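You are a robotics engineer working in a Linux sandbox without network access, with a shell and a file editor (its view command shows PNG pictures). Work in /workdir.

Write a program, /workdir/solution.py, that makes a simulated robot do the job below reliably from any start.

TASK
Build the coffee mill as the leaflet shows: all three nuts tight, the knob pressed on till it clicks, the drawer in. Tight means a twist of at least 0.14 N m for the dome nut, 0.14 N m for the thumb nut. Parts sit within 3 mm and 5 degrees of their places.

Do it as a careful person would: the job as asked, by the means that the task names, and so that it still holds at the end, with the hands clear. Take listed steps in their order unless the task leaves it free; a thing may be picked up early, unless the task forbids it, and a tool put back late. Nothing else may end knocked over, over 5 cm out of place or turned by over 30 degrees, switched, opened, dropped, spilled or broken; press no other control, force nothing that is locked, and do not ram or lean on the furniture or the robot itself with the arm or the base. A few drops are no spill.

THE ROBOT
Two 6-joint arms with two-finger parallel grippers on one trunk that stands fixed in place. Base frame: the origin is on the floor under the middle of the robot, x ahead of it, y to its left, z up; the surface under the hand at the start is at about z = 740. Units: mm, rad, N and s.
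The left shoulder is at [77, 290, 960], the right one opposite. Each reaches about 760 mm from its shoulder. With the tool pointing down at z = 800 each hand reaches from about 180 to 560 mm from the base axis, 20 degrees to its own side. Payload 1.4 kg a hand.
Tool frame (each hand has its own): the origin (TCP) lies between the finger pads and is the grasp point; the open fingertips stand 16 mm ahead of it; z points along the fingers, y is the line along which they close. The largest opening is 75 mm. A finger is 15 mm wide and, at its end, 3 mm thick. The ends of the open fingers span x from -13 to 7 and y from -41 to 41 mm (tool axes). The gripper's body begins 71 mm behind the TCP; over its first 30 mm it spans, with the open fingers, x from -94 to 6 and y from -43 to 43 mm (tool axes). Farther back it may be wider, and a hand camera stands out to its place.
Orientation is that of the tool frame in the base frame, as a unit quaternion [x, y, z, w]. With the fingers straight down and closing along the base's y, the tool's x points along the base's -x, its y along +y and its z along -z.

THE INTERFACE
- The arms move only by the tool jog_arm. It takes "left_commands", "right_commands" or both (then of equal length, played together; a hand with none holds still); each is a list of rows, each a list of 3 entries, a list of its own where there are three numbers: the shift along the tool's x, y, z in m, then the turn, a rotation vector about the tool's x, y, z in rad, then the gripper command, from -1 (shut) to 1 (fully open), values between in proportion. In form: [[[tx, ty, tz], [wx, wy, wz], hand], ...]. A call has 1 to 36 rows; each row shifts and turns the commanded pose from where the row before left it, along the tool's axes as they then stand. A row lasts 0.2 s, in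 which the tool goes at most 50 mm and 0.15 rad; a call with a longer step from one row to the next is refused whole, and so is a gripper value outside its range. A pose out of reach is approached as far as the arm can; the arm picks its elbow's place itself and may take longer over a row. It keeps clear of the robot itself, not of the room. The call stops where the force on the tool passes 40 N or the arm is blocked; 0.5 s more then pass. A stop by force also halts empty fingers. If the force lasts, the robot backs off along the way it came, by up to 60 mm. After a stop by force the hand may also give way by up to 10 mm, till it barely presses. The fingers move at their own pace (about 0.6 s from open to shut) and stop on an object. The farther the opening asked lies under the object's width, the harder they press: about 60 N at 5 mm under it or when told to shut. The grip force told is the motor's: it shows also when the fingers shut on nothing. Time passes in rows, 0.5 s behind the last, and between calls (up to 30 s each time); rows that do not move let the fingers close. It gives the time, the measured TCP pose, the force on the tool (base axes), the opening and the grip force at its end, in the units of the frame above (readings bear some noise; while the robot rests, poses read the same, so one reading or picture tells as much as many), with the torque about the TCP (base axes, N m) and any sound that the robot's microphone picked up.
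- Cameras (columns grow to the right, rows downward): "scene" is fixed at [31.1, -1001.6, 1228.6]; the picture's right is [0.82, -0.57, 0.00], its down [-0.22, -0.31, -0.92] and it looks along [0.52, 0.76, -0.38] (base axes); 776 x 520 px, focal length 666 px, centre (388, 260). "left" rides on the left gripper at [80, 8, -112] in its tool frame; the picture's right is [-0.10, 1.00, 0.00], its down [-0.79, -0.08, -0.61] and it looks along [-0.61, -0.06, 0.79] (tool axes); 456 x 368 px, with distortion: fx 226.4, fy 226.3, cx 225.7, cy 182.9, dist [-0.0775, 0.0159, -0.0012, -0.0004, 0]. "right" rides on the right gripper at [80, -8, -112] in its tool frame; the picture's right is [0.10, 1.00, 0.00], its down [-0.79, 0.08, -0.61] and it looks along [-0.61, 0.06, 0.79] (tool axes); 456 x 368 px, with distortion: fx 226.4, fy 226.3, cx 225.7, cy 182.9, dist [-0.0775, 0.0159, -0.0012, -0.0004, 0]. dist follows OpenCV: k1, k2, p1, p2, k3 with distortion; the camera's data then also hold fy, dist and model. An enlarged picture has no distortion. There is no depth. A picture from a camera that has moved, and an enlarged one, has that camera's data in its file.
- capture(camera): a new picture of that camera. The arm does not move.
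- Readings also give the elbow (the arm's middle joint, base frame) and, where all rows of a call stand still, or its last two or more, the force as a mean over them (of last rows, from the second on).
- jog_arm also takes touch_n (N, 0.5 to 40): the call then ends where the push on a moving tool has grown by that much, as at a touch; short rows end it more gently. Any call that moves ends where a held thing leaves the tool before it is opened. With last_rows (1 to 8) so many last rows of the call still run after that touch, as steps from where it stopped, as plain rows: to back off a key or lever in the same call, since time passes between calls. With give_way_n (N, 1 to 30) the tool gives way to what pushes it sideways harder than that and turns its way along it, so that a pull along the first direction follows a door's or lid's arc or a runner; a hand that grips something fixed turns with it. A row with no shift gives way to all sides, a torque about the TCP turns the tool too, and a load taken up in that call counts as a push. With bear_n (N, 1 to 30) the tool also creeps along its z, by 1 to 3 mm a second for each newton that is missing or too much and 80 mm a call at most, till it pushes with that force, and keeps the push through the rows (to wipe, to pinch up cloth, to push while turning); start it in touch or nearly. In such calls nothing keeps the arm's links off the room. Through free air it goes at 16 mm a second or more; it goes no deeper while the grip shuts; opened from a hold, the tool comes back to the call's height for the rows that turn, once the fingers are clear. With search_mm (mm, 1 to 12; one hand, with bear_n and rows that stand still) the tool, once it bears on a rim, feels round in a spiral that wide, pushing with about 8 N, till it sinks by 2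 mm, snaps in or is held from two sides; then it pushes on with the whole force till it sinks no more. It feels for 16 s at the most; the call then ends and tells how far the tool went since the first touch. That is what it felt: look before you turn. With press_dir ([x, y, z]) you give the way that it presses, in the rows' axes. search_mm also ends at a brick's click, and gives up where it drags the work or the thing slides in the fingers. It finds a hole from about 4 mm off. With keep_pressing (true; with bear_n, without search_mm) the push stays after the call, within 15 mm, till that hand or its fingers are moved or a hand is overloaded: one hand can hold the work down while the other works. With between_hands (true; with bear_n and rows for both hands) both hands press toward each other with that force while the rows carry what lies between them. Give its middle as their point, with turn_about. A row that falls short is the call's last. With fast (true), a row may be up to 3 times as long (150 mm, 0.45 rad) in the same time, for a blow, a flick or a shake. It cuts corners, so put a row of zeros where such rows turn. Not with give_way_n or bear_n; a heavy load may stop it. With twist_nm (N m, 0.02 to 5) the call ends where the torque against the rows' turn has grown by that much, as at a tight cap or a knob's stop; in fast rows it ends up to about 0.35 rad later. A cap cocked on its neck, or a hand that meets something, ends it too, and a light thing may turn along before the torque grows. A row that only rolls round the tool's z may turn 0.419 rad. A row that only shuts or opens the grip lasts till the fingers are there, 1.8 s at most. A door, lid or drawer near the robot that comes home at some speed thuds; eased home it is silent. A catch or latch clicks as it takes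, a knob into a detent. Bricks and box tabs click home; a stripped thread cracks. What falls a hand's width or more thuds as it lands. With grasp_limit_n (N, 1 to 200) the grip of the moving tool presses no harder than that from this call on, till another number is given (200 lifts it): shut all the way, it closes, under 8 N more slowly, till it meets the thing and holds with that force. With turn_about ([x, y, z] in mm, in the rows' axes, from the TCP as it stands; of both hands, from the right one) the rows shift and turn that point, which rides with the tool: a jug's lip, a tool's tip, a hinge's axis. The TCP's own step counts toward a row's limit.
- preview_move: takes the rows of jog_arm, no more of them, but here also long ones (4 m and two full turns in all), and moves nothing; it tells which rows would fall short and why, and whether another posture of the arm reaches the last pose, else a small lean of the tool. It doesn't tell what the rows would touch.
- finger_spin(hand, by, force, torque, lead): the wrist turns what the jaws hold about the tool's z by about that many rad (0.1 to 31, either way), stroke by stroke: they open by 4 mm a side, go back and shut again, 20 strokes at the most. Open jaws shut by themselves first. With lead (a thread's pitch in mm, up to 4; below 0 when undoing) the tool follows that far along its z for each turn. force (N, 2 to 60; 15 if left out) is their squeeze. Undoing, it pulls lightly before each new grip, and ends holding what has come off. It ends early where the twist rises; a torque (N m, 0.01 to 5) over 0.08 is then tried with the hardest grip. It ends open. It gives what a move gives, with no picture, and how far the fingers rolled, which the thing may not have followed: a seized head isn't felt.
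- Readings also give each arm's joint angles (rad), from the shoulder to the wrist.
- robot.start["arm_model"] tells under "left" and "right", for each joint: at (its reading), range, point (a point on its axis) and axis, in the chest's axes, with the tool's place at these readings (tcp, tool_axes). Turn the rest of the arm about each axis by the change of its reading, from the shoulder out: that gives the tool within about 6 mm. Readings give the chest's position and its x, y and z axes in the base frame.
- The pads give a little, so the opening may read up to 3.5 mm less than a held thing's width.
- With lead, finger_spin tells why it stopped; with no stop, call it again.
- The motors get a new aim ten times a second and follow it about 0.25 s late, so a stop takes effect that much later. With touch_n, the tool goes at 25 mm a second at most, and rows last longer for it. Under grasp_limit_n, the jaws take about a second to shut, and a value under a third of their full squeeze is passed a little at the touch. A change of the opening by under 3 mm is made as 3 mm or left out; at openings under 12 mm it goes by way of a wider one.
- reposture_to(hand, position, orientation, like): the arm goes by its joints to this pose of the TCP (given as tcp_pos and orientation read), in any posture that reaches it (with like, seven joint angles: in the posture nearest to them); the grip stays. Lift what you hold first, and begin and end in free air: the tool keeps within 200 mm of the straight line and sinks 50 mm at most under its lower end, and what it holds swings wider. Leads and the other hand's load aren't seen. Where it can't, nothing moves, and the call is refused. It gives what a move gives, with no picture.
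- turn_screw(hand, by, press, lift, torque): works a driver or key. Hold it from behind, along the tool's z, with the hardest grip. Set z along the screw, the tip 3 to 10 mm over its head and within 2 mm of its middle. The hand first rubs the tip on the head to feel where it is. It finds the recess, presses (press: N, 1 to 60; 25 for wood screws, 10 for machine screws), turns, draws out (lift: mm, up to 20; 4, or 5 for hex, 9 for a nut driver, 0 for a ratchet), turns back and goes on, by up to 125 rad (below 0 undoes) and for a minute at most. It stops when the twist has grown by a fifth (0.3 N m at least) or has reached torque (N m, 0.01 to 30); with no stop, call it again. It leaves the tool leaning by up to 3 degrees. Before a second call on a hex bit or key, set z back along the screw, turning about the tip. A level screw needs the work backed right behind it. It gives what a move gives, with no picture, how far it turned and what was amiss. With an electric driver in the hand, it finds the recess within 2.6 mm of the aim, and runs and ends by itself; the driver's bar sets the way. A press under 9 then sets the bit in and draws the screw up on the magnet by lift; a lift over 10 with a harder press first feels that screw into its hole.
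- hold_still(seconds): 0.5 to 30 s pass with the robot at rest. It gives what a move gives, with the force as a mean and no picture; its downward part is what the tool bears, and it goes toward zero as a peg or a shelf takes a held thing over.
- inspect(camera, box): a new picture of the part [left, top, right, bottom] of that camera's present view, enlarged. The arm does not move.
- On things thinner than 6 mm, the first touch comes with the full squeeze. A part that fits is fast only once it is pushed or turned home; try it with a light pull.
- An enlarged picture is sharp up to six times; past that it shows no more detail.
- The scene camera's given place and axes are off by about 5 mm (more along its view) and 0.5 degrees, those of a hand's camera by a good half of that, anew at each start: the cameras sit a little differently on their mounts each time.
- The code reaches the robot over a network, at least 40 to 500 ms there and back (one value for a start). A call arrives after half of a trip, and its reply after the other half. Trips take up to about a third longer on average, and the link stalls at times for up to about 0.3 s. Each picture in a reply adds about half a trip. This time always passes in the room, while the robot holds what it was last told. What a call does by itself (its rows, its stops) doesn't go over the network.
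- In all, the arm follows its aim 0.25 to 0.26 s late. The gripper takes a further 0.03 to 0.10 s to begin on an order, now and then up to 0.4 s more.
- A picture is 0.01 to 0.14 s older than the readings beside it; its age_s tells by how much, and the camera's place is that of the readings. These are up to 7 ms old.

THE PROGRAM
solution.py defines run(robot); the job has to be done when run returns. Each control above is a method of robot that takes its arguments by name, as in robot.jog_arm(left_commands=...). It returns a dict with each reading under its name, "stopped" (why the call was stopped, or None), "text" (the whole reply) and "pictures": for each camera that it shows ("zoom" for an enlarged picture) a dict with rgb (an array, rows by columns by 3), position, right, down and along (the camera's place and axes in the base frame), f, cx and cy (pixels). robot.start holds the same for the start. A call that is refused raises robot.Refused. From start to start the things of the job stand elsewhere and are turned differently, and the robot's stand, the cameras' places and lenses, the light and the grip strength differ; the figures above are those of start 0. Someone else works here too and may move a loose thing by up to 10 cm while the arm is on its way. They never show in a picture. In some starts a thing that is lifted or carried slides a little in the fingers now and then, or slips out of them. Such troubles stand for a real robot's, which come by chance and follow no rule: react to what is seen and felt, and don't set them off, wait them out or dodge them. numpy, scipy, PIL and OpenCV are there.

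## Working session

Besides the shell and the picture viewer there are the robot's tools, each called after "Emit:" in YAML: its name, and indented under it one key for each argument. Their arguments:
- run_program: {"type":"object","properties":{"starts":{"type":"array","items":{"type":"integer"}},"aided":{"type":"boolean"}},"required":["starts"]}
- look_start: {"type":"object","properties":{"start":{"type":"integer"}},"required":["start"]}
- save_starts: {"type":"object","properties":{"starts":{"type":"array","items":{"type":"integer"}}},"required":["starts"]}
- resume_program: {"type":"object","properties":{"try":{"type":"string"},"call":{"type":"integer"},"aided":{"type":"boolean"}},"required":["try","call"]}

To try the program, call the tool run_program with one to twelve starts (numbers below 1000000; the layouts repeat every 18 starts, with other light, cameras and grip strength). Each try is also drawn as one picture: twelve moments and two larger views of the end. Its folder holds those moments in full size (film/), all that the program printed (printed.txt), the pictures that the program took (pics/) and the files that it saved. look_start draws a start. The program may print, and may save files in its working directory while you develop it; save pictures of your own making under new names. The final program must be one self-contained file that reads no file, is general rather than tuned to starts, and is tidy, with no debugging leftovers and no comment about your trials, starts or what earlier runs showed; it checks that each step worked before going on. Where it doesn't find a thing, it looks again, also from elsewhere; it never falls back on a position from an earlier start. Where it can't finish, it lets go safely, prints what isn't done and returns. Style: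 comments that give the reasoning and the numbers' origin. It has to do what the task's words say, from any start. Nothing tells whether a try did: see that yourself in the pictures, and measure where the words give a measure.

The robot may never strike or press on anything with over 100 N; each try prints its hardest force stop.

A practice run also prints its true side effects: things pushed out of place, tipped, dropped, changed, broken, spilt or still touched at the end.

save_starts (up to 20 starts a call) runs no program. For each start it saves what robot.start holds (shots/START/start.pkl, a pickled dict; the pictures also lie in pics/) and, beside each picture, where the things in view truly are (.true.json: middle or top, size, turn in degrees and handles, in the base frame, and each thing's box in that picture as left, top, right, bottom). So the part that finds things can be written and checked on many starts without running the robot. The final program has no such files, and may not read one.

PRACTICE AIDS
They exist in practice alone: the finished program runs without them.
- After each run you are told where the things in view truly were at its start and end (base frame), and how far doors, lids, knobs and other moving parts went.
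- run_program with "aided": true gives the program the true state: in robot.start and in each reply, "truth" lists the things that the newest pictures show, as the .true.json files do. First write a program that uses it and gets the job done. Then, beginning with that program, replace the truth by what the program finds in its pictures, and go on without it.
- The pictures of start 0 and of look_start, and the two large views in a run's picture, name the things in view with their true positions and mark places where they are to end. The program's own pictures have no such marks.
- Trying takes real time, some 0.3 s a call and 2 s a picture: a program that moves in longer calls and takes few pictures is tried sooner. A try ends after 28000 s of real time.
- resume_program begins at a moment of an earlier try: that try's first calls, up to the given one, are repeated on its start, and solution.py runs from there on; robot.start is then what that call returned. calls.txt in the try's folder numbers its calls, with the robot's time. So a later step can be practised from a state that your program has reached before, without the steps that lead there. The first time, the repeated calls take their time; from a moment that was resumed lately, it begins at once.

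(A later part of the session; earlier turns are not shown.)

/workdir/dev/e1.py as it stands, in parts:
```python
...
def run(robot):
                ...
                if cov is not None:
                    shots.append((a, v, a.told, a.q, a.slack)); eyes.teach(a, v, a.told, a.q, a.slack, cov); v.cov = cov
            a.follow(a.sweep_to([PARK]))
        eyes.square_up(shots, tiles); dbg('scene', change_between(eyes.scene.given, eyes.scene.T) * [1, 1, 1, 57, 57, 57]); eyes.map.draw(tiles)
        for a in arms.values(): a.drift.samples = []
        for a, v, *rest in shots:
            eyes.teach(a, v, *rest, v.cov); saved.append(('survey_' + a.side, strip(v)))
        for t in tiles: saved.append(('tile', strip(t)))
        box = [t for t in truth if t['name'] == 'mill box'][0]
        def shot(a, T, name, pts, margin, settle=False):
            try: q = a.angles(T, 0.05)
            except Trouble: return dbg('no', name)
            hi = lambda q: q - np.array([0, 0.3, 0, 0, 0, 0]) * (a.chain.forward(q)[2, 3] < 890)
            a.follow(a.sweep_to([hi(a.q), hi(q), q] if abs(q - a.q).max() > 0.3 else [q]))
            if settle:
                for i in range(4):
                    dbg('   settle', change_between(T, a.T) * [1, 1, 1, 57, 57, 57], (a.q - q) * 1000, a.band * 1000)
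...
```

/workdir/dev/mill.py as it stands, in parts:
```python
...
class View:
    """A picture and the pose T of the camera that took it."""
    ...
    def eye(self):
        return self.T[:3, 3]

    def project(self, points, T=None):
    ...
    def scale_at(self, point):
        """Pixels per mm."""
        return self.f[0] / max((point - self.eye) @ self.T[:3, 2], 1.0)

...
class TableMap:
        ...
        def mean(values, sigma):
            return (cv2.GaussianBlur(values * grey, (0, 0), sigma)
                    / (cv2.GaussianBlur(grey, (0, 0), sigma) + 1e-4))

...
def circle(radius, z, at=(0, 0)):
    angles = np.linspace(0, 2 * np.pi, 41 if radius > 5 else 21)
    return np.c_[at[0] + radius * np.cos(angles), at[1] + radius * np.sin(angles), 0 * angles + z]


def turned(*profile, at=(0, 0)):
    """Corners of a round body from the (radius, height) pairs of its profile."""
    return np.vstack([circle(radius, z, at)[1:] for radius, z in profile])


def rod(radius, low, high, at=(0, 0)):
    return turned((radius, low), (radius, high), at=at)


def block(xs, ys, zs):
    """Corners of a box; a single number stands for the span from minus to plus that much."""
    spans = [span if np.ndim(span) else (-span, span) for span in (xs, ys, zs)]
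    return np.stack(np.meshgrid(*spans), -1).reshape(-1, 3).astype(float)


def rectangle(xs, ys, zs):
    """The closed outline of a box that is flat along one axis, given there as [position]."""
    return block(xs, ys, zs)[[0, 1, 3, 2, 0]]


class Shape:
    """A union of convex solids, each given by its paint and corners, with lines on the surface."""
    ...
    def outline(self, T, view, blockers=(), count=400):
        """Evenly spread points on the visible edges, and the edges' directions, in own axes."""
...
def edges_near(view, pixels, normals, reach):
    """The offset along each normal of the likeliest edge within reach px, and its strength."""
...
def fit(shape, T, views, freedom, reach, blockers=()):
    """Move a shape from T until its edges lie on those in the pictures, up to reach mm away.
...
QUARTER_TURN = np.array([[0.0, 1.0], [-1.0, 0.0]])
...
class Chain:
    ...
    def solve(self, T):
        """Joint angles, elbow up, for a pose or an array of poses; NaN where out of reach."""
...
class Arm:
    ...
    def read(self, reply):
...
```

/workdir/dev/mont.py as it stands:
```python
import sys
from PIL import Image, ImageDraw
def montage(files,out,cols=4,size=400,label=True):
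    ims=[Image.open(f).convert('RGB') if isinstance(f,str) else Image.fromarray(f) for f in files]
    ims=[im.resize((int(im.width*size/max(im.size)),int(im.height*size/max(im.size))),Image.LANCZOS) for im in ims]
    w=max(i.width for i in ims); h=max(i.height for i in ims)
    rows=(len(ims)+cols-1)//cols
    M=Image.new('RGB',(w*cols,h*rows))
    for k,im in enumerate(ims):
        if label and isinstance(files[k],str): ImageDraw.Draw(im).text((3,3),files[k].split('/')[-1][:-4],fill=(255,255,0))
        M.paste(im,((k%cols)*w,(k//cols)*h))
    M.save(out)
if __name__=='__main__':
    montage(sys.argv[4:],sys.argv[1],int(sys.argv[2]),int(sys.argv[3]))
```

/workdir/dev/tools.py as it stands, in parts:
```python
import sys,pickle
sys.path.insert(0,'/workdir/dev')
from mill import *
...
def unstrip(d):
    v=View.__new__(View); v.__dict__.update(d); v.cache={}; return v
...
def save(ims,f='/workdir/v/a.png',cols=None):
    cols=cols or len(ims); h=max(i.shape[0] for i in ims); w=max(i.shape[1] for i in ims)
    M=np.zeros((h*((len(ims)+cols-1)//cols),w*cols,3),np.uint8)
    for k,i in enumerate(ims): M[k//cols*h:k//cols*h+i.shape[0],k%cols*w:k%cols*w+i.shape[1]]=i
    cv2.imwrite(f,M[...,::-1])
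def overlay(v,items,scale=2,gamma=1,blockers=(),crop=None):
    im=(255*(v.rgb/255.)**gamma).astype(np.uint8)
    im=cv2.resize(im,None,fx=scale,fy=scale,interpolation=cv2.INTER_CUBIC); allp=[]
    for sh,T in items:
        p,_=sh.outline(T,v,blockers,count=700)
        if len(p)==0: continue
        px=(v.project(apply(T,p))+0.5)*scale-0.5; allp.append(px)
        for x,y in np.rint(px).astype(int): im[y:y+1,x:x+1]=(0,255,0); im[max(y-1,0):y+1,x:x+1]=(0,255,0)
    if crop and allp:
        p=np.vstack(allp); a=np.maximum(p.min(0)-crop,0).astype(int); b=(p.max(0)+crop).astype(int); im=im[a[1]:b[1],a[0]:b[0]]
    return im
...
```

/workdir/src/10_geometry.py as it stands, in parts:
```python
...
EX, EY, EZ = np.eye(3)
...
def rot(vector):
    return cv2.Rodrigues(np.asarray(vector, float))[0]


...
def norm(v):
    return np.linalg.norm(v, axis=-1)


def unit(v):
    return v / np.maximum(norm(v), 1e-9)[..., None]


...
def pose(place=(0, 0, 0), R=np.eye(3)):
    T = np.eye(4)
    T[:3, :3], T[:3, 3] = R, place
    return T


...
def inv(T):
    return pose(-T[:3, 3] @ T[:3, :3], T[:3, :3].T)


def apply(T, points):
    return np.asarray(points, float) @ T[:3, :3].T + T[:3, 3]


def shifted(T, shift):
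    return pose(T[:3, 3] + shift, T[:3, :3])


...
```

View /workdir/v/a.png

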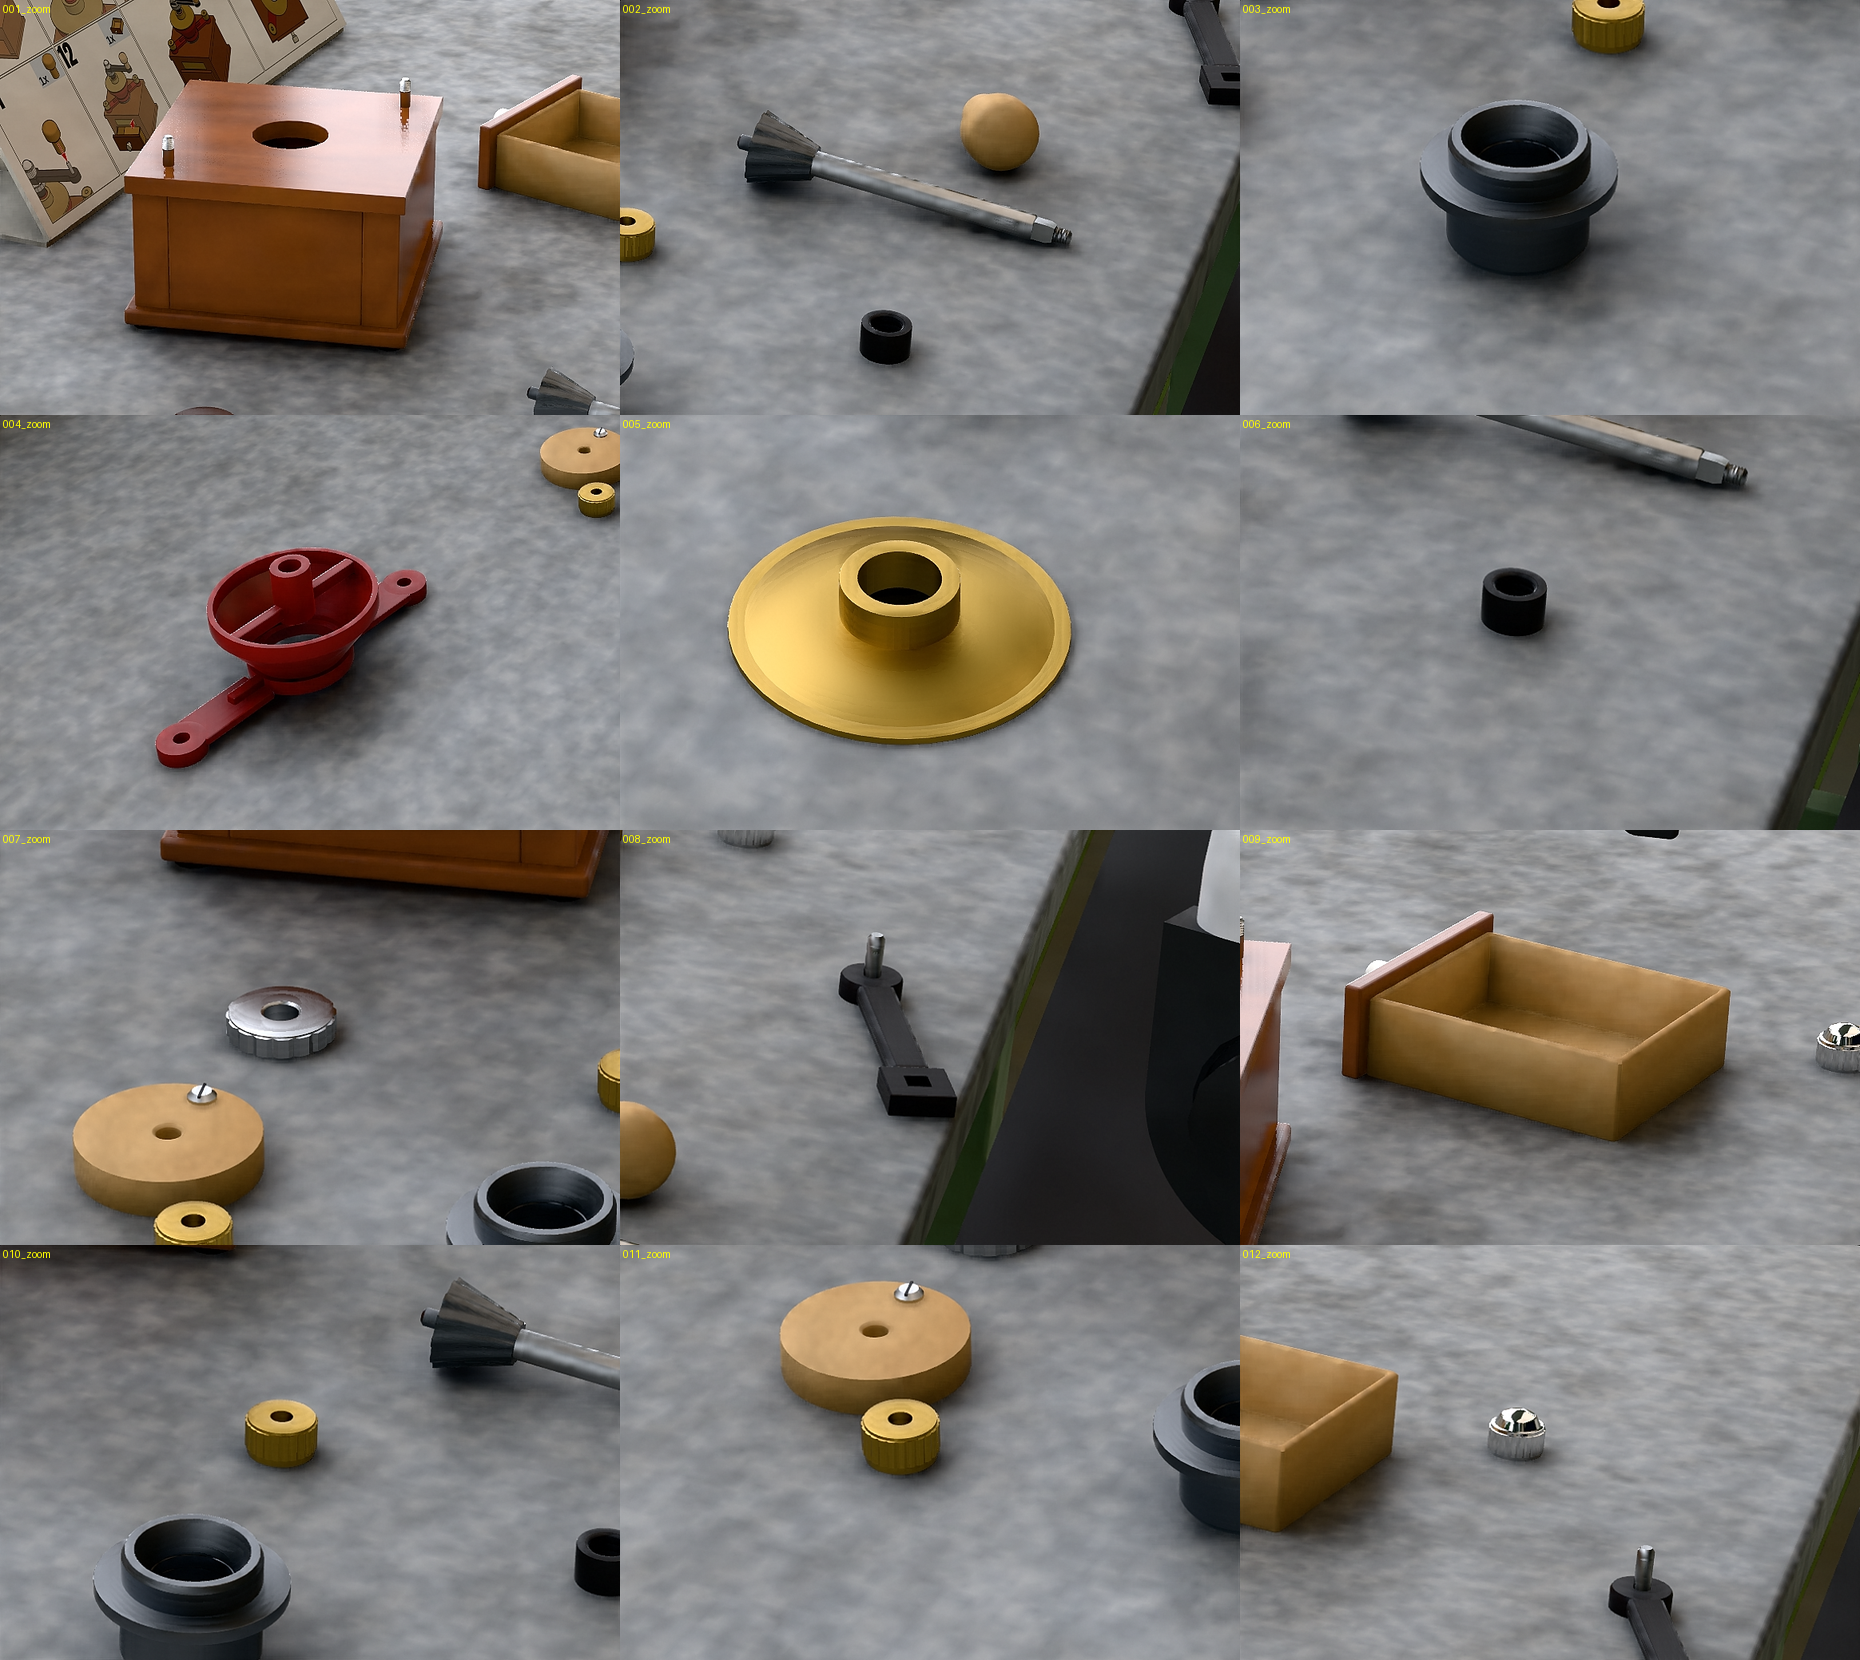

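```bash
cd /workdir && cat > dev/measure.py <<'E'
import sys,json,glob; sys.path.insert(0,'/workdir/dev')
from tools import *
from types import SimpleNamespace as NS
M={}
def model(name,truth,**p):
    def deco(f): M[name]=NS(f=f,p=p,truth=truth); return f
    return deco
@model('burr','ring burr',r0=19.5,z1=20,z2=23,rf=27,r1=19.5,zt=33,ch=1.2,ri=16)
def _(p): return Shape((0,rod(p.r0,0,p.z1)),(0,rod(p.rf,p.z1,p.z2)),(0,turned((p.r1,p.z2),(p.r1,p.zt-p.ch),(p.r1-p.ch,p.zt))),lines=[circle(p.ri,p.zt)])
@model('lid','hopper lid',r=44,t=1.5,rh=15.5,zh=6,zt=16,ri=10.9)
def _(p): return Shape((0,rod(p.r,0,p.t)),(0,rod(p.rh,p.zh,p.zt)),lines=[circle(p.ri,p.zt)])
@model('sleeve','spacer sleeve',r=9,h=12,ri=6)
def _(p): return Shape((0,rod(p.r,0,p.h)),lines=[circle(p.ri,p.h)])
@model('ring','grind setting ring',r=16,h=8,ri=5.5,rt=15,h1=7)
def _(p): return Shape((0,turned((p.r,0),(p.r,p.h1),(p.rt,p.h))),lines=[circle(p.ri,p.h)])
@model('thumb','thumb nut',r=10.4,h=12,ri=3.2,rt=9.8,h1=11)
def _(p): return Shape((0,turned((p.r,0),(p.r,p.h1),(p.rt,p.h))),lines=[circle(p.ri,p.h)])
@model('dome','dome nut',r=10.4,h1=10,r1=8,h2=12,r2=5.8,h3=16.5,h=18)
def _(p): return Shape((0,rod(p.r,0,p.h1)),(0,turned((p.r1,p.h1),(p.r1,p.h2),(p.r2,p.h3),(1,p.h))))
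@model('crank','mill crank',a=11,h=8,s=4,w=6,z0=1,z1=7,L=86,r=10,h2=8,rp=3,hp=24)
def _(p): return Shape((0,block(p.a,p.a,(0,p.h))),(0,block((p.a,p.L-8),p.w,(p.z0,p.z1))),(0,rod(p.r,0,p.h2,(p.L,0))),(0,rod(p.rp,p.h2,p.hp,(p.L,0))),lines=[rectangle(p.s,p.s,[p.h])])
@model('spindle','burr spindle',rp=3,z1=7,rc=14.7,z2=32,rc2=6.5,rs=5,z3=120,s=3.6,z4=128,rt=2.8,z5=135)
def _(p): return Shape((0,rod(p.rp,0,p.z1)),(0,turned((p.rc,p.z1),(p.rc2,p.z2))),(0,rod(p.rs,p.z2,p.z3)),(0,rod(p.s*1.2,p.z3,p.z4)),(0,rod(p.rt,p.z4,p.z5)))
@model('knob','crank knob',r0=9,z1=17,z2=23,r2=14,z3=30,r3=15,z4=36,r4=11,z5=39,r5=4)
def _(p): return Shape((0,rod(p.r0,0,p.z1)),(0,turned((p.r0,p.z1),(p.r2,p.z2),(p.r3,p.z3),(p.r4,p.z4),(p.r5,p.z5))))
@model('hopper','mill hopper',r0=28,h0=8,r1=26,z1=16,r=42.5,z2=38,z3=44,ri=40,rb=10,zb=63,bore=5.3,L=77.5,rp=11,t=6,w=9,hole=3.8)
def _(p): return Shape((0,rod(p.r0,0,p.h0)),(0,turned((p.r1,p.z1),(p.r,p.z2),(p.r,p.z3))),(0,rod(p.r1,p.h0,p.z1)),(0,rod(p.rb,p.z3-4,p.zb)),(0,block(p.L-6,p.w,(0,p.t))),(0,rod(p.rp,0,p.t,(p.L,0))),(0,rod(p.rp,0,p.t,(-p.L,0))),lines=[circle(p.ri,p.z3),circle(p.bore,p.zb),circle(p.hole,p.t,(p.L,0)),circle(p.hole,p.t,(-p.L,0))])
@model('box','mill box',a0=75,z0=3,z1=12,a=71,z2=76,a2=75,z3=86,hole=20.5,s=54.8,rs=3,zs=104,w=52,zo=52,zf=12.1)
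def _(p): return Shape((0,block(p.a0,p.a0,(p.z0,p.z1))),(0,block(p.a,p.a,(p.z1,p.z2))),(0,block(p.a2,p.a2,(p.z2,p.z3))),(0,rod(p.rs,p.z3,p.zs,(p.s,p.s))),(0,rod(p.rs,p.z3,p.zs,(-p.s,-p.s))),lines=[circle(p.hole,p.z3),rectangle(p.w,[-p.a],(p.zf,p.zo))])
@model('drawer','grounds drawer',w=48,L=114,h=35,z0=0.1,W=56,t=8,H=41,wall=4,rk=9,k0=10,k1=22,zk=20,rn=4.5)
def _(p):
    X=rot(EX*np.pi/2)
    return Shape((0,block(p.w,(0,p.L),(p.z0,p.h))),(0,block(p.W,(-p.t,0),(0,p.H))),(0,rod(p.rk,p.t+p.k0,p.t+p.k1,(0,p.zk))@X.T),(0,rod(p.rn,p.t,p.t+p.k0,(0,p.zk))@X.T),lines=[rectangle(p.w-p.wall,(p.wall,p.L-p.wall),[p.h])])
def make(name,p=None): return M[name].f(NS(**(p or M[name].p)))
def centred(shape,t):
    R=rot(EZ*np.radians(t['yaw']))@rot(EX*np.radians(t['tilt']))
    return pose(np.array(t['centre'])-R@shape.middle,R)
def truth_of(s):
    out=[]
    for f in sorted(glob.glob(f'/workdir/shots/{s}/pics/*.true.json')):
        j=json.load(open(f)); 
        for t in (j if isinstance(j,list) else j['things']):
            if 'centre' in t and not any(o['name']==t['name'] and o['centre']==t['centre'] for o in out): out.append(t)
    return out
def views_of(name):
    m=M[name]; sh=make(name); out=[]
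    for s in (7,12,16):
        best={}
        for f in sorted(glob.glob(f'/workdir/runs/003_start{s}/pics/*zoom.png')):
            j=json.load(open(f[:-4]+'.json')); j['rgb']=cv2.imread(f)[...,::-1]; v=View(j)
            for k,t in enumerate(truth_of(s)):
                if t['name']==m.truth:
                    d=norm(v.project(np.array(t['centre']))-v.size/2)
                    if d<best.get(k,(150,))[0]: best[k]=(d,v,t)
        out+=[(v,centred(sh,t),True) for d,v,t in best.values()]
    for r in glob.glob('/workdir/runs/007_start*')+glob.glob('/workdir/runs/close*'):
        saved,log,truth=pickle.load(open(r+'/log.pkl','rb'))[:3]
        for n,d in saved:
            if n[:-1]==name:
                v=unstrip(d); ts=[t for t in truth if t['name']==m.truth]
                t=min(ts,key=lambda t:norm(v.project(np.array(t['centre']))-v.size/2))
                if name in('lid','crank','drawer','spindle','hopper','box'): v.blind=cv2.dilate(((v.rgb.max(-1)<60)&(np.arange(373)[:,None]>230)).astype(np.uint8),np.ones((7,7)))>0
                out.append((v,centred(sh,t),False))
    return out
def place(name,sh,views):
    out=[]
    for v,T,scene in views:
        best=None
        lying=name in('knob','spindle')
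        fr=np.diag([10,10,1.5,0.03 if lying else 0.004,0.03 if lying else 0.004,0.05])
        for dx in (-16,-8,0,8,16):
            for dy in ((-8,0,8)):
                T1,s=fit(sh,shifted(T,(dx,dy,0)),[v],fr,6)
                if best is None or s>best[0]: best=(s,T1)
        out.append([v,best[1],scene,best[0]])
    return out
def refine(name,views,fixed=(),iters=6):
    m=M[name]; p=dict(m.p); keys=[k for k in p if k not in fixed]; lying=name in('knob','spindle')
    fr=np.diag([5,5,0.3,0.01 if lying else 0.001,0.01 if lying else 0.001,0.02])
    for it in range(iters):
        reach=2.0 if it<iters//2 else 0.8
        sh=make(name,p); others=[make(name,{**p,k:p[k]+0.02}) for k in keys]
        H=np.eye(len(keys))/1.0**2; g=np.zeros(len(keys))
        for e in views:
            v,T=e[:2]; T,e[3]=fit(sh,T,[v],fr,reach); e[1]=T
            if e[3]<0.25: continue
            pts,al=sh.outline(T,v,count=900); W=apply(T,pts); px=v.project(W); n=unit(v.project(W+0.1*al@T[:3,:3].T)-px)@QUARTER_TURN
            sc=v.scale_at(W.mean(0)); span=max(2.5,reach*sc); off,st=edges_near(v,px,n,span)
            push=np.stack([np.sum((v.project(W+0.1*a)-px)*n,-1)/0.1 for a in np.eye(3)],-1)
            Jp=np.c_[push,np.cross(W-T[:3,3],push)]@fr
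            # move of each point: that of its edge in the changed shape
            def near(ends):
                a=ends[:,0]; d=ends[:,1]-a; t=np.clip(np.einsum('pei,ei->pe',pts[:,None]-a,d)/(np.sum(d*d,-1)+1e-9),0,1)
                c=a+t[...,None]*d; k=norm(c-pts[:,None]).argmin(1); return c[np.arange(len(pts)),k]-pts
            Js=np.stack([np.sum((near(o.ends)@T[:3,:3].T)*push,-1)/0.02 for o in others],-1)
            w=st/(1+(off/(span/3))**2)/(span/2)**2
            A=(Jp.T*w)@Jp+np.eye(6); B=(Jp.T*w)@Js; Ai=np.linalg.inv(A)
            H+=(Js.T*w)@Js-B.T@Ai@B; g+=(Js.T*w)@off-B.T@Ai@((Jp.T*w)@off)
        d=np.linalg.solve(H,g)
        for k,x in zip(keys,d): p[k]+=x
    print(name,', '.join(f'{k}={x:.2f}' for k,x in p.items()),' scores',np.array([e[3] for e in views]))
    return p
def show(name,p,views,size=380,n=5):
    sh=make(name,p); ims=[]
    for e in views[:2]+views[3:][-(n-2):] if len(views)>n else views:
        im=overlay(e[0],[(sh,e[1])],2,0.6,crop=25); f=size/max(im.shape[:2]); ims.append(cv2.resize(im,None,fx=f,fy=f,interpolation=cv2.INTER_AREA if f<1 else cv2.INTER_CUBIC))
    return ims+[np.zeros((5,5,3),np.uint8)]*(n-len(ims))
FIX={'burr':['rf','zt'],'lid':['r','zt'],'sleeve':['r'],'ring':['r'],'thumb':['r'],'dome':['r'],'crank':['a'],'spindle':['z5'],'knob':['z5'],'hopper':['zb','r'],'box':['a2','zs'],'drawer':['W','H']}
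if __name__=='__main__':
    ims=[]
    for name in sys.argv[3:]:
        vs=place(name,make(name),views_of(name)); p=refine(name,vs,FIX[name],8); pickle.dump((p,vs),open(f'/workdir/v/m_{name}.pkl','wb')); ims+=show(name,p,vs,int(sys.argv[1]),int(sys.argv[2]))
    save(ims,cols=int(sys.argv[2]))
E
python3 - <<'E'
import sys; sys.path.insert(0,'/workdir/dev')
from measure import *
from collections import defaultdict
d=defaultdict(set)
for s in range(18):
    for t in truth_of(s): d[t['name']].add(tuple(t['size']))
print(dict(d))
E
export OMP_NUM_THREADS=1 OPENBLAS_NUM_THREADS=1; time python3 dev/measure.py 300 5 burr lid sleeve ring thumb dome
```

```text
{'mill box': {(150.0, 150.0, 104.0)}, 'burr spindle': {(30.0, 30.0, 135.0)}, 'ring burr': {(54.0, 54.0, 33.0)}, 'mill hopper': {(177.0, 85.0, 63.0)}, 'hopper lid': {(88.0, 88.0, 16.0)}, 'spacer sleeve': {(18.0, 18.0, 12.0)}, 'grind setting ring': {(33.0, 32.0, 8.0)}, 'mill crank': {(107.0, 22.0, 24.0)}, 'grounds drawer': {(112.0, 144.0, 41.0)}, 'thumb nut': {(21.0, 21.0, 12.0)}, 'dome nut': {(21.0, 21.0, 18.0)}, 'crank knob': {(30.0, 30.0, 39.0)}}
burr r0=18.80, z1=20.67, z2=23.61, rf=27.00, r1=18.69, zt=33.00, ch=0.03, ri=15.95  scores [0.73 0.71 0.76 0.83 0.84 0.87 0.73 0.82 0.8  0.85 0.75]
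lid r=44.00, t=1.69, rh=15.50, zh=5.65, zt=16.00, ri=10.61  scores [0.86 0.91 0.85 0.84 0.85 0.85 0.84 0.85 0.78 0.81 0.75]
sleeve r=9.00, h=11.52, ri=5.77  scores [0.96 0.93 0.82 0.87 0.88 0.84 0.92 0.78 0.84 0.82 0.9 ]
ring r=16.00, h=6.98, ri=5.23, rt=16.10, h1=7.66  scores [0.38 0.57 0.27 0.7  0.69 0.66 0.83 0.38 0.62 0.57 0.62]
thumb r=10.40, h=10.68, ri=3.28, rt=10.44, h1=10.69  scores [0.69 0.65 0.67 0.75 0.75 0.56 0.85 0.85 0.84 0.9  0.89 0.86 0.85 0.88 0.84 0.74 0.83 0.82 0.83 0.81 0.85]
dome r=10.40, h1=9.24, r1=8.59, h2=9.41, r2=6.31, h3=15.92, h=17.66  scores [0.56 0.27 0.63 0.85 0.85 0.8  0.75 0.81 0.69 0.6  0.73]
real	1m12.001s
user	1m7.941s
sys	0m4.036s
```

View /workdir/v/a.png

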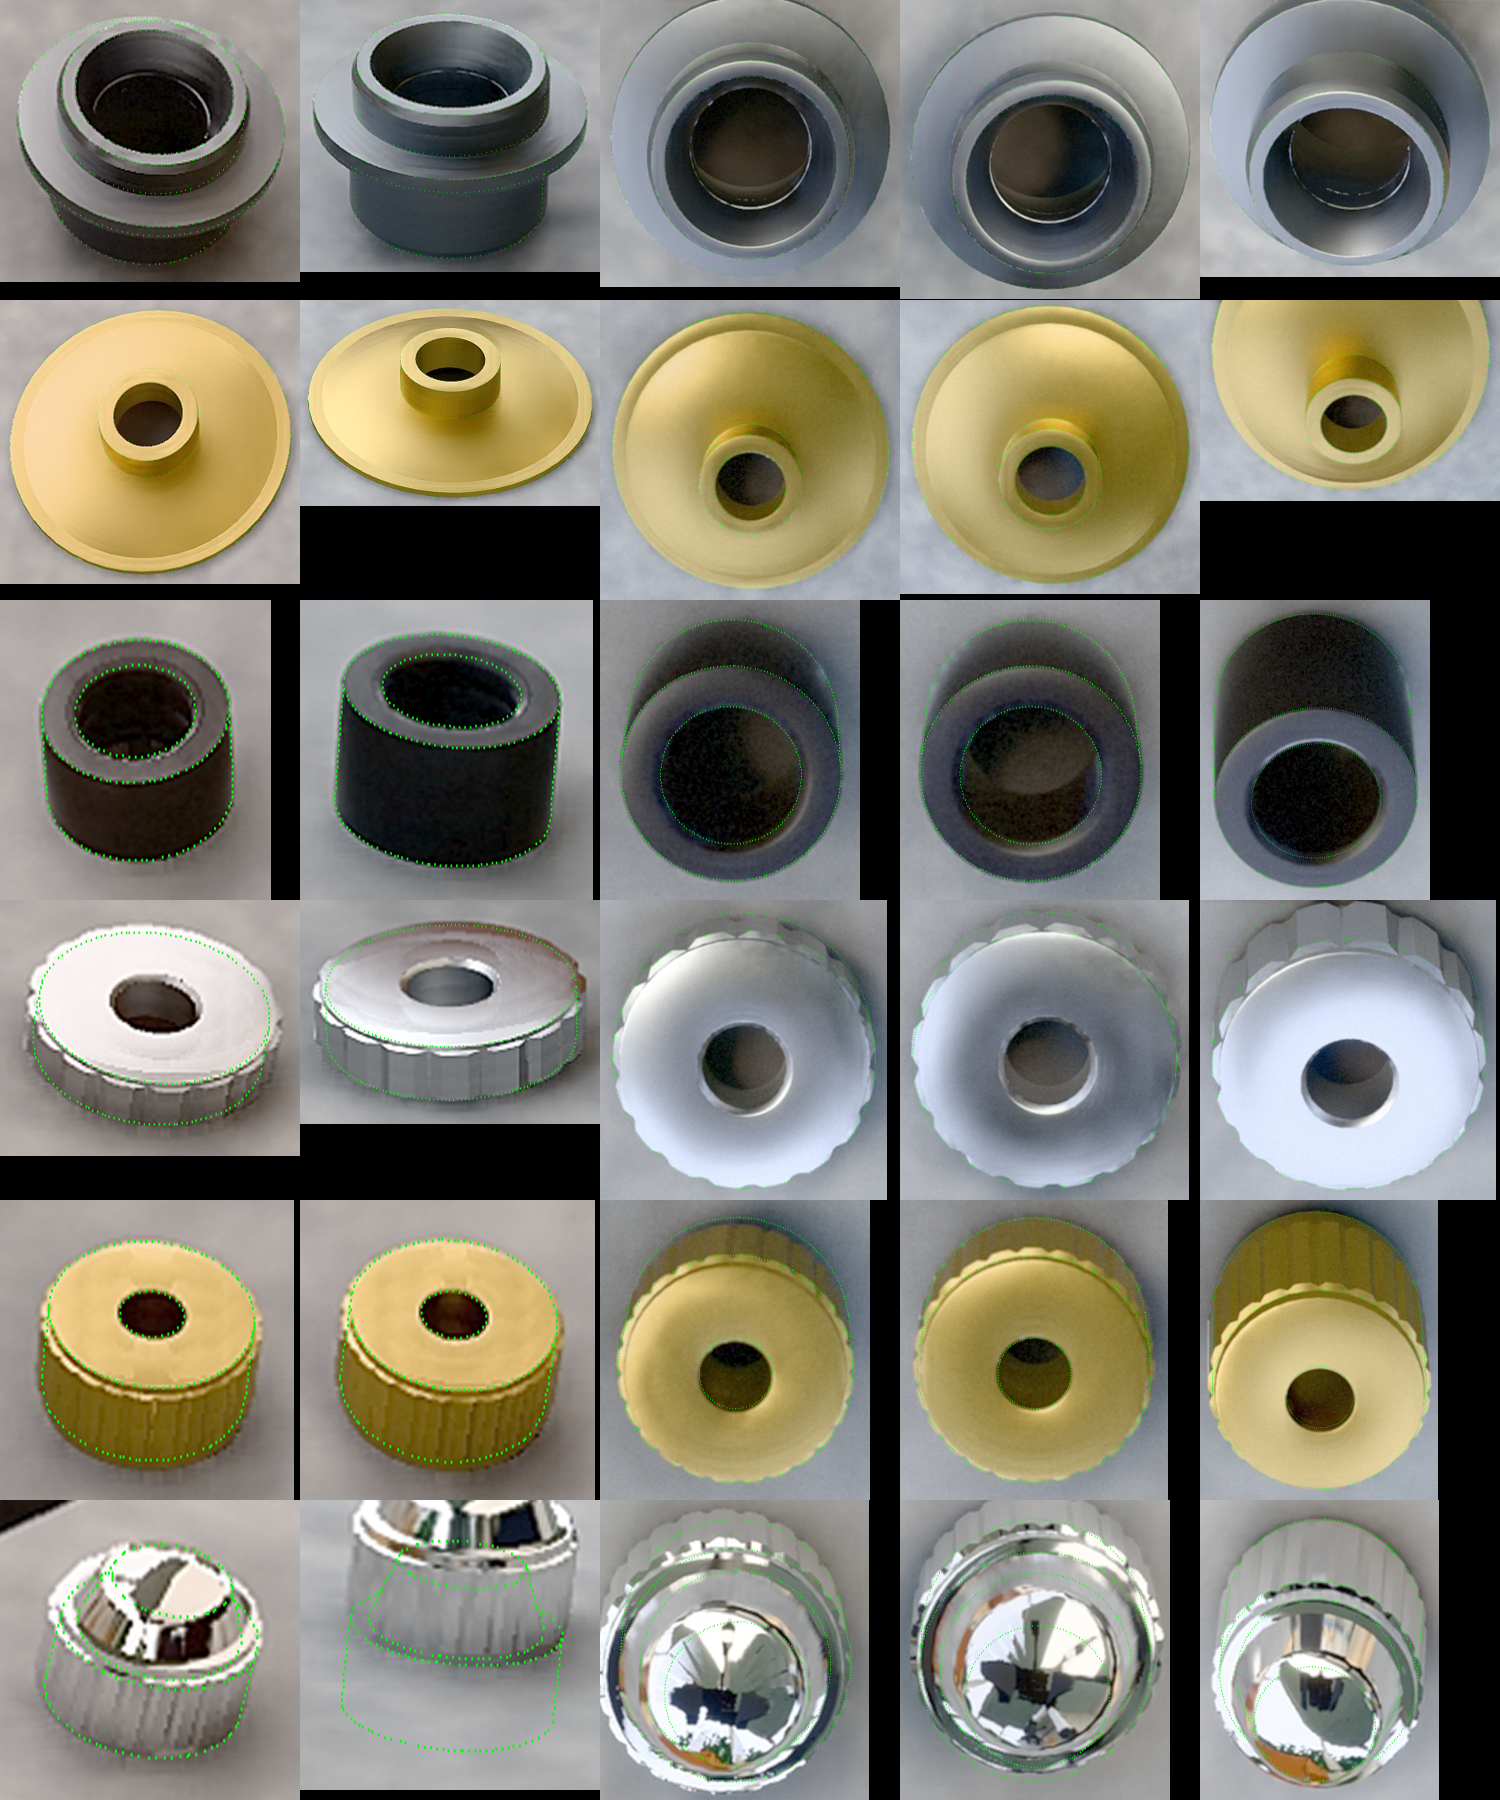

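```bash
cd /workdir && python3 - <<'E'
import re
s=open('dev/measure.py').read()
s=s.replace("""@model('ring','grind setting ring',r=16,h=8,ri=5.5,rt=15,h1=7)
def _(p): return Shape((0,turned((p.r,0),(p.r,p.h1),(p.rt,p.h))),lines=[circle(p.ri,p.h)])""","""@model('ring','grind setting ring',r=16.4,h=8,ri=5.4,rt=15.6,h1=7.3)
def _(p): return Shape((0,rod(p.r,0,p.h1)),lines=[circle(p.ri,p.h),circle(p.rt,p.h)])""")
s=s.replace("""@model('thumb','thumb nut',r=10.4,h=12,ri=3.2,rt=9.8,h1=11)
def _(p): return Shape((0,turned((p.r,0),(p.r,p.h1),(p.rt,p.h))),lines=[circle(p.ri,p.h)])""","""@model('thumb','thumb nut',r=10.6,h=12,ri=3.3,rt=10,h1=11)
def _(p): return Shape((0,rod(p.r,0,p.h1)),lines=[circle(p.ri,p.h),circle(p.rt,p.h)])""")
s=s.replace("""r=10.4,h1=10,r1=8,h2=12,r2=5.8,h3=16.5,h=18)
def _(p): return Shape((0,rod(p.r,0,p.h1)),(0,turned((p.r1,p.h1),(p.r1,p.h2),(p.r2,p.h3),(1,p.h))))""","""r=10.6,h1=9.3,r1=8.5,h2=11,r2=6,h3=16.5,h=18)
def _(p): return Shape((0,rod(p.r,0,p.h1)),(0,turned((p.r1,p.h2),(p.r2,p.h3),(1,p.h))))""")
s=s.replace("fr=np.diag([5,5,0.3,0.01 if lying else 0.001,0.01 if lying else 0.001,0.02])","fr=np.diag([5,5,0.01,0.003 if lying else 0.0001,0.003 if lying else 0.0001,0.02])")
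s=s.replace("fr=np.diag([10,10,1.5,0.03 if lying else 0.004,0.03 if lying else 0.004,0.05])","fr=np.diag([10,10,0.01,0.003 if lying else 0.0001,0.003 if lying else 0.0001,0.05])")
s=s.replace("for dx in (-16,-8,0,8,16):\n            for dy in ((-8,0,8)):","for dx in (-16,-8,0,8,16) if scene else (-3,3):\n            for dy in (-16,-8,0,8,16) if scene else (-3,3):")
s=re.sub(r"FIX=\{.*\}","FIX={'burr':['zt'],'lid':['zt'],'sleeve':['h'],'ring':['h'],'thumb':['h'],'dome':['h'],'crank':['hp'],'spindle':[],'knob':[],'hopper':['zb'],'box':['zs'],'drawer':['H']}",s)
s=s.replace("""im=overlay(e[0],[(sh,e[1])],2,0.6,crop=25); f=size/max(im.shape[:2]); ims.append(cv2.resize(im,None,fx=f,fy=f,interpolation=cv2.INTER_AREA if f<1 else cv2.INTER_CUBIC))""","""px=e[0].project(apply(e[1],sh.corners)); f=(size-20)/np.ptp(np.clip(px,0,e[0].size),axis=0).max(); ims.append(overlay(e[0],[(sh,e[1])],f,0.7,crop=10))""")
open('dev/measure.py','w').write(s)
E
sed -i 's/count=700)/count=350)/; s/im\[y:y+1,x:x+1\]=(0,255,0); im\[max(y-1,0):y+1,x:x+1\]=(0,255,0)/im[max(y-1,0):y+1,max(x-1,0):x+1]=(0,255,0)/' dev/tools.py
export OMP_NUM_THREADS=1 OPENBLAS_NUM_THREADS=1; (python3 dev/measure.py 300 5 burr lid sleeve ring thumb dome; ) & sleep 1; time python3 - <<'E'
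import sys; sys.path.insert(0,'/workdir/dev')
from measure import *
ims=[]
for name in 'crank spindle knob hopper box drawer'.split():
    vs=place(name,make(name),views_of(name)); p=refine(name,vs,FIX[name],8); pickle.dump((p,vs),open(f'/workdir/v/m_{name}.pkl','wb')); ims+=show(name,p,vs,450,4)
save(ims[:12],'/workdir/v/b.png',cols=4);save(ims[12:],'/workdir/v/c.png',cols=4)
E
wait
```

```text
crank a=10.90, h=7.67, s=3.87, w=5.96, z0=0.97, z1=7.30, L=85.04, r=10.58, h2=8.45, rp=2.91, hp=24.00  scores [0.46 0.8  0.86 0.72 0.9  0.92 0.91 0.74 0.91 0.88 0.85]
spindle rp=2.98, z1=7.23, rc=14.73, z2=31.31, rc2=7.03, rs=4.76, z3=120.58, s=3.66, z4=128.54, rt=2.69, z5=133.99  scores [0.75 0.77 0.59 0.75 0.55 0.63 0.65 0.56 0.49]
knob r0=9.04, z1=18.81, z2=21.69, r2=12.97, z3=30.75, r3=16.17, z4=36.05, r4=10.79, z5=38.85, r5=3.93  scores [0.16 0.16 0.38 0.19 0.18 0.15 0.22 0.18 0.12 0.11 0.07]
hopper r0=27.25, h0=11.97, r1=27.21, z1=16.74, r=42.66, z2=35.92, z3=44.60, ri=39.57, rb=10.21, zb=63.00, bore=5.48, L=76.84, rp=12.04, t=7.31, w=10.70, hole=3.73  scores [0.71 0.68 0.77 0.72]
box a0=75.40, z0=9.02, z1=13.49, a=70.79, z2=77.87, a2=73.85, z3=87.99, hole=20.34, s=54.68, rs=2.68, zs=104.00, w=51.62, zo=54.54, zf=12.77  scores [0.61 0.57 0.41 0.65 0.53]
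drawer w=47.93, L=116.66, h=33.97, z0=-0.76, W=55.21, t=7.81, H=41.00, wall=3.91, rk=8.67, k0=10.02, k1=20.48, zk=20.16, rn=3.36  scores [0.22 0.52 0.3  0.6  0.51 0.56 0.56 0.34 0.69]
burr r0=18.83, z1=20.64, z2=23.55, rf=27.07, r1=18.75, zt=33.00, ch=0.03, ri=15.99  scores [0.72 0.73 0.72 0.83 0.84 0.88 0.72 0.56 0.8  0.84 0.74]
lid r=44.09, t=1.72, rh=15.55, zh=5.68, zt=16.00, ri=10.64  scores [0.75 0.87 0.83 0.85 0.85 0.85 0.84 0.81 0.76 0.77 0.75]
sleeve r=8.90, h=12.00, ri=5.81  scores [0.9  0.84 0.81 0.85 0.87 0.83 0.9  0.76 0.83 0.81 0.86]
ring r=17.21, h=8.00, ri=5.61, rt=17.27, h1=8.00  scores [0.78 0.84 0.7  0.81 0.83 0.8  0.8  0.76 0.69 0.64 0.72]
thumb r=10.60, h=12.00, ri=3.38, rt=10.54, h1=11.74  scores [0.87 0.86 0.89 0.94 0.85 0.58 0.88 0.88 0.89 0.87 0.89 0.89 0.9  0.86 0.83 0.79 0.77 0.8  0.83 0.8  0.83]
dome r=9.97, h1=9.68, r1=8.89, h2=12.48, r2=6.42, h3=16.86, h=18.00  scores [0.66 0.59 0.62 0.89 0.67 0.72 0.8  0.88 0.69 0.83 0.79]
real	1m9.180s
user	1m7.175s
sys	0m1.292s
```

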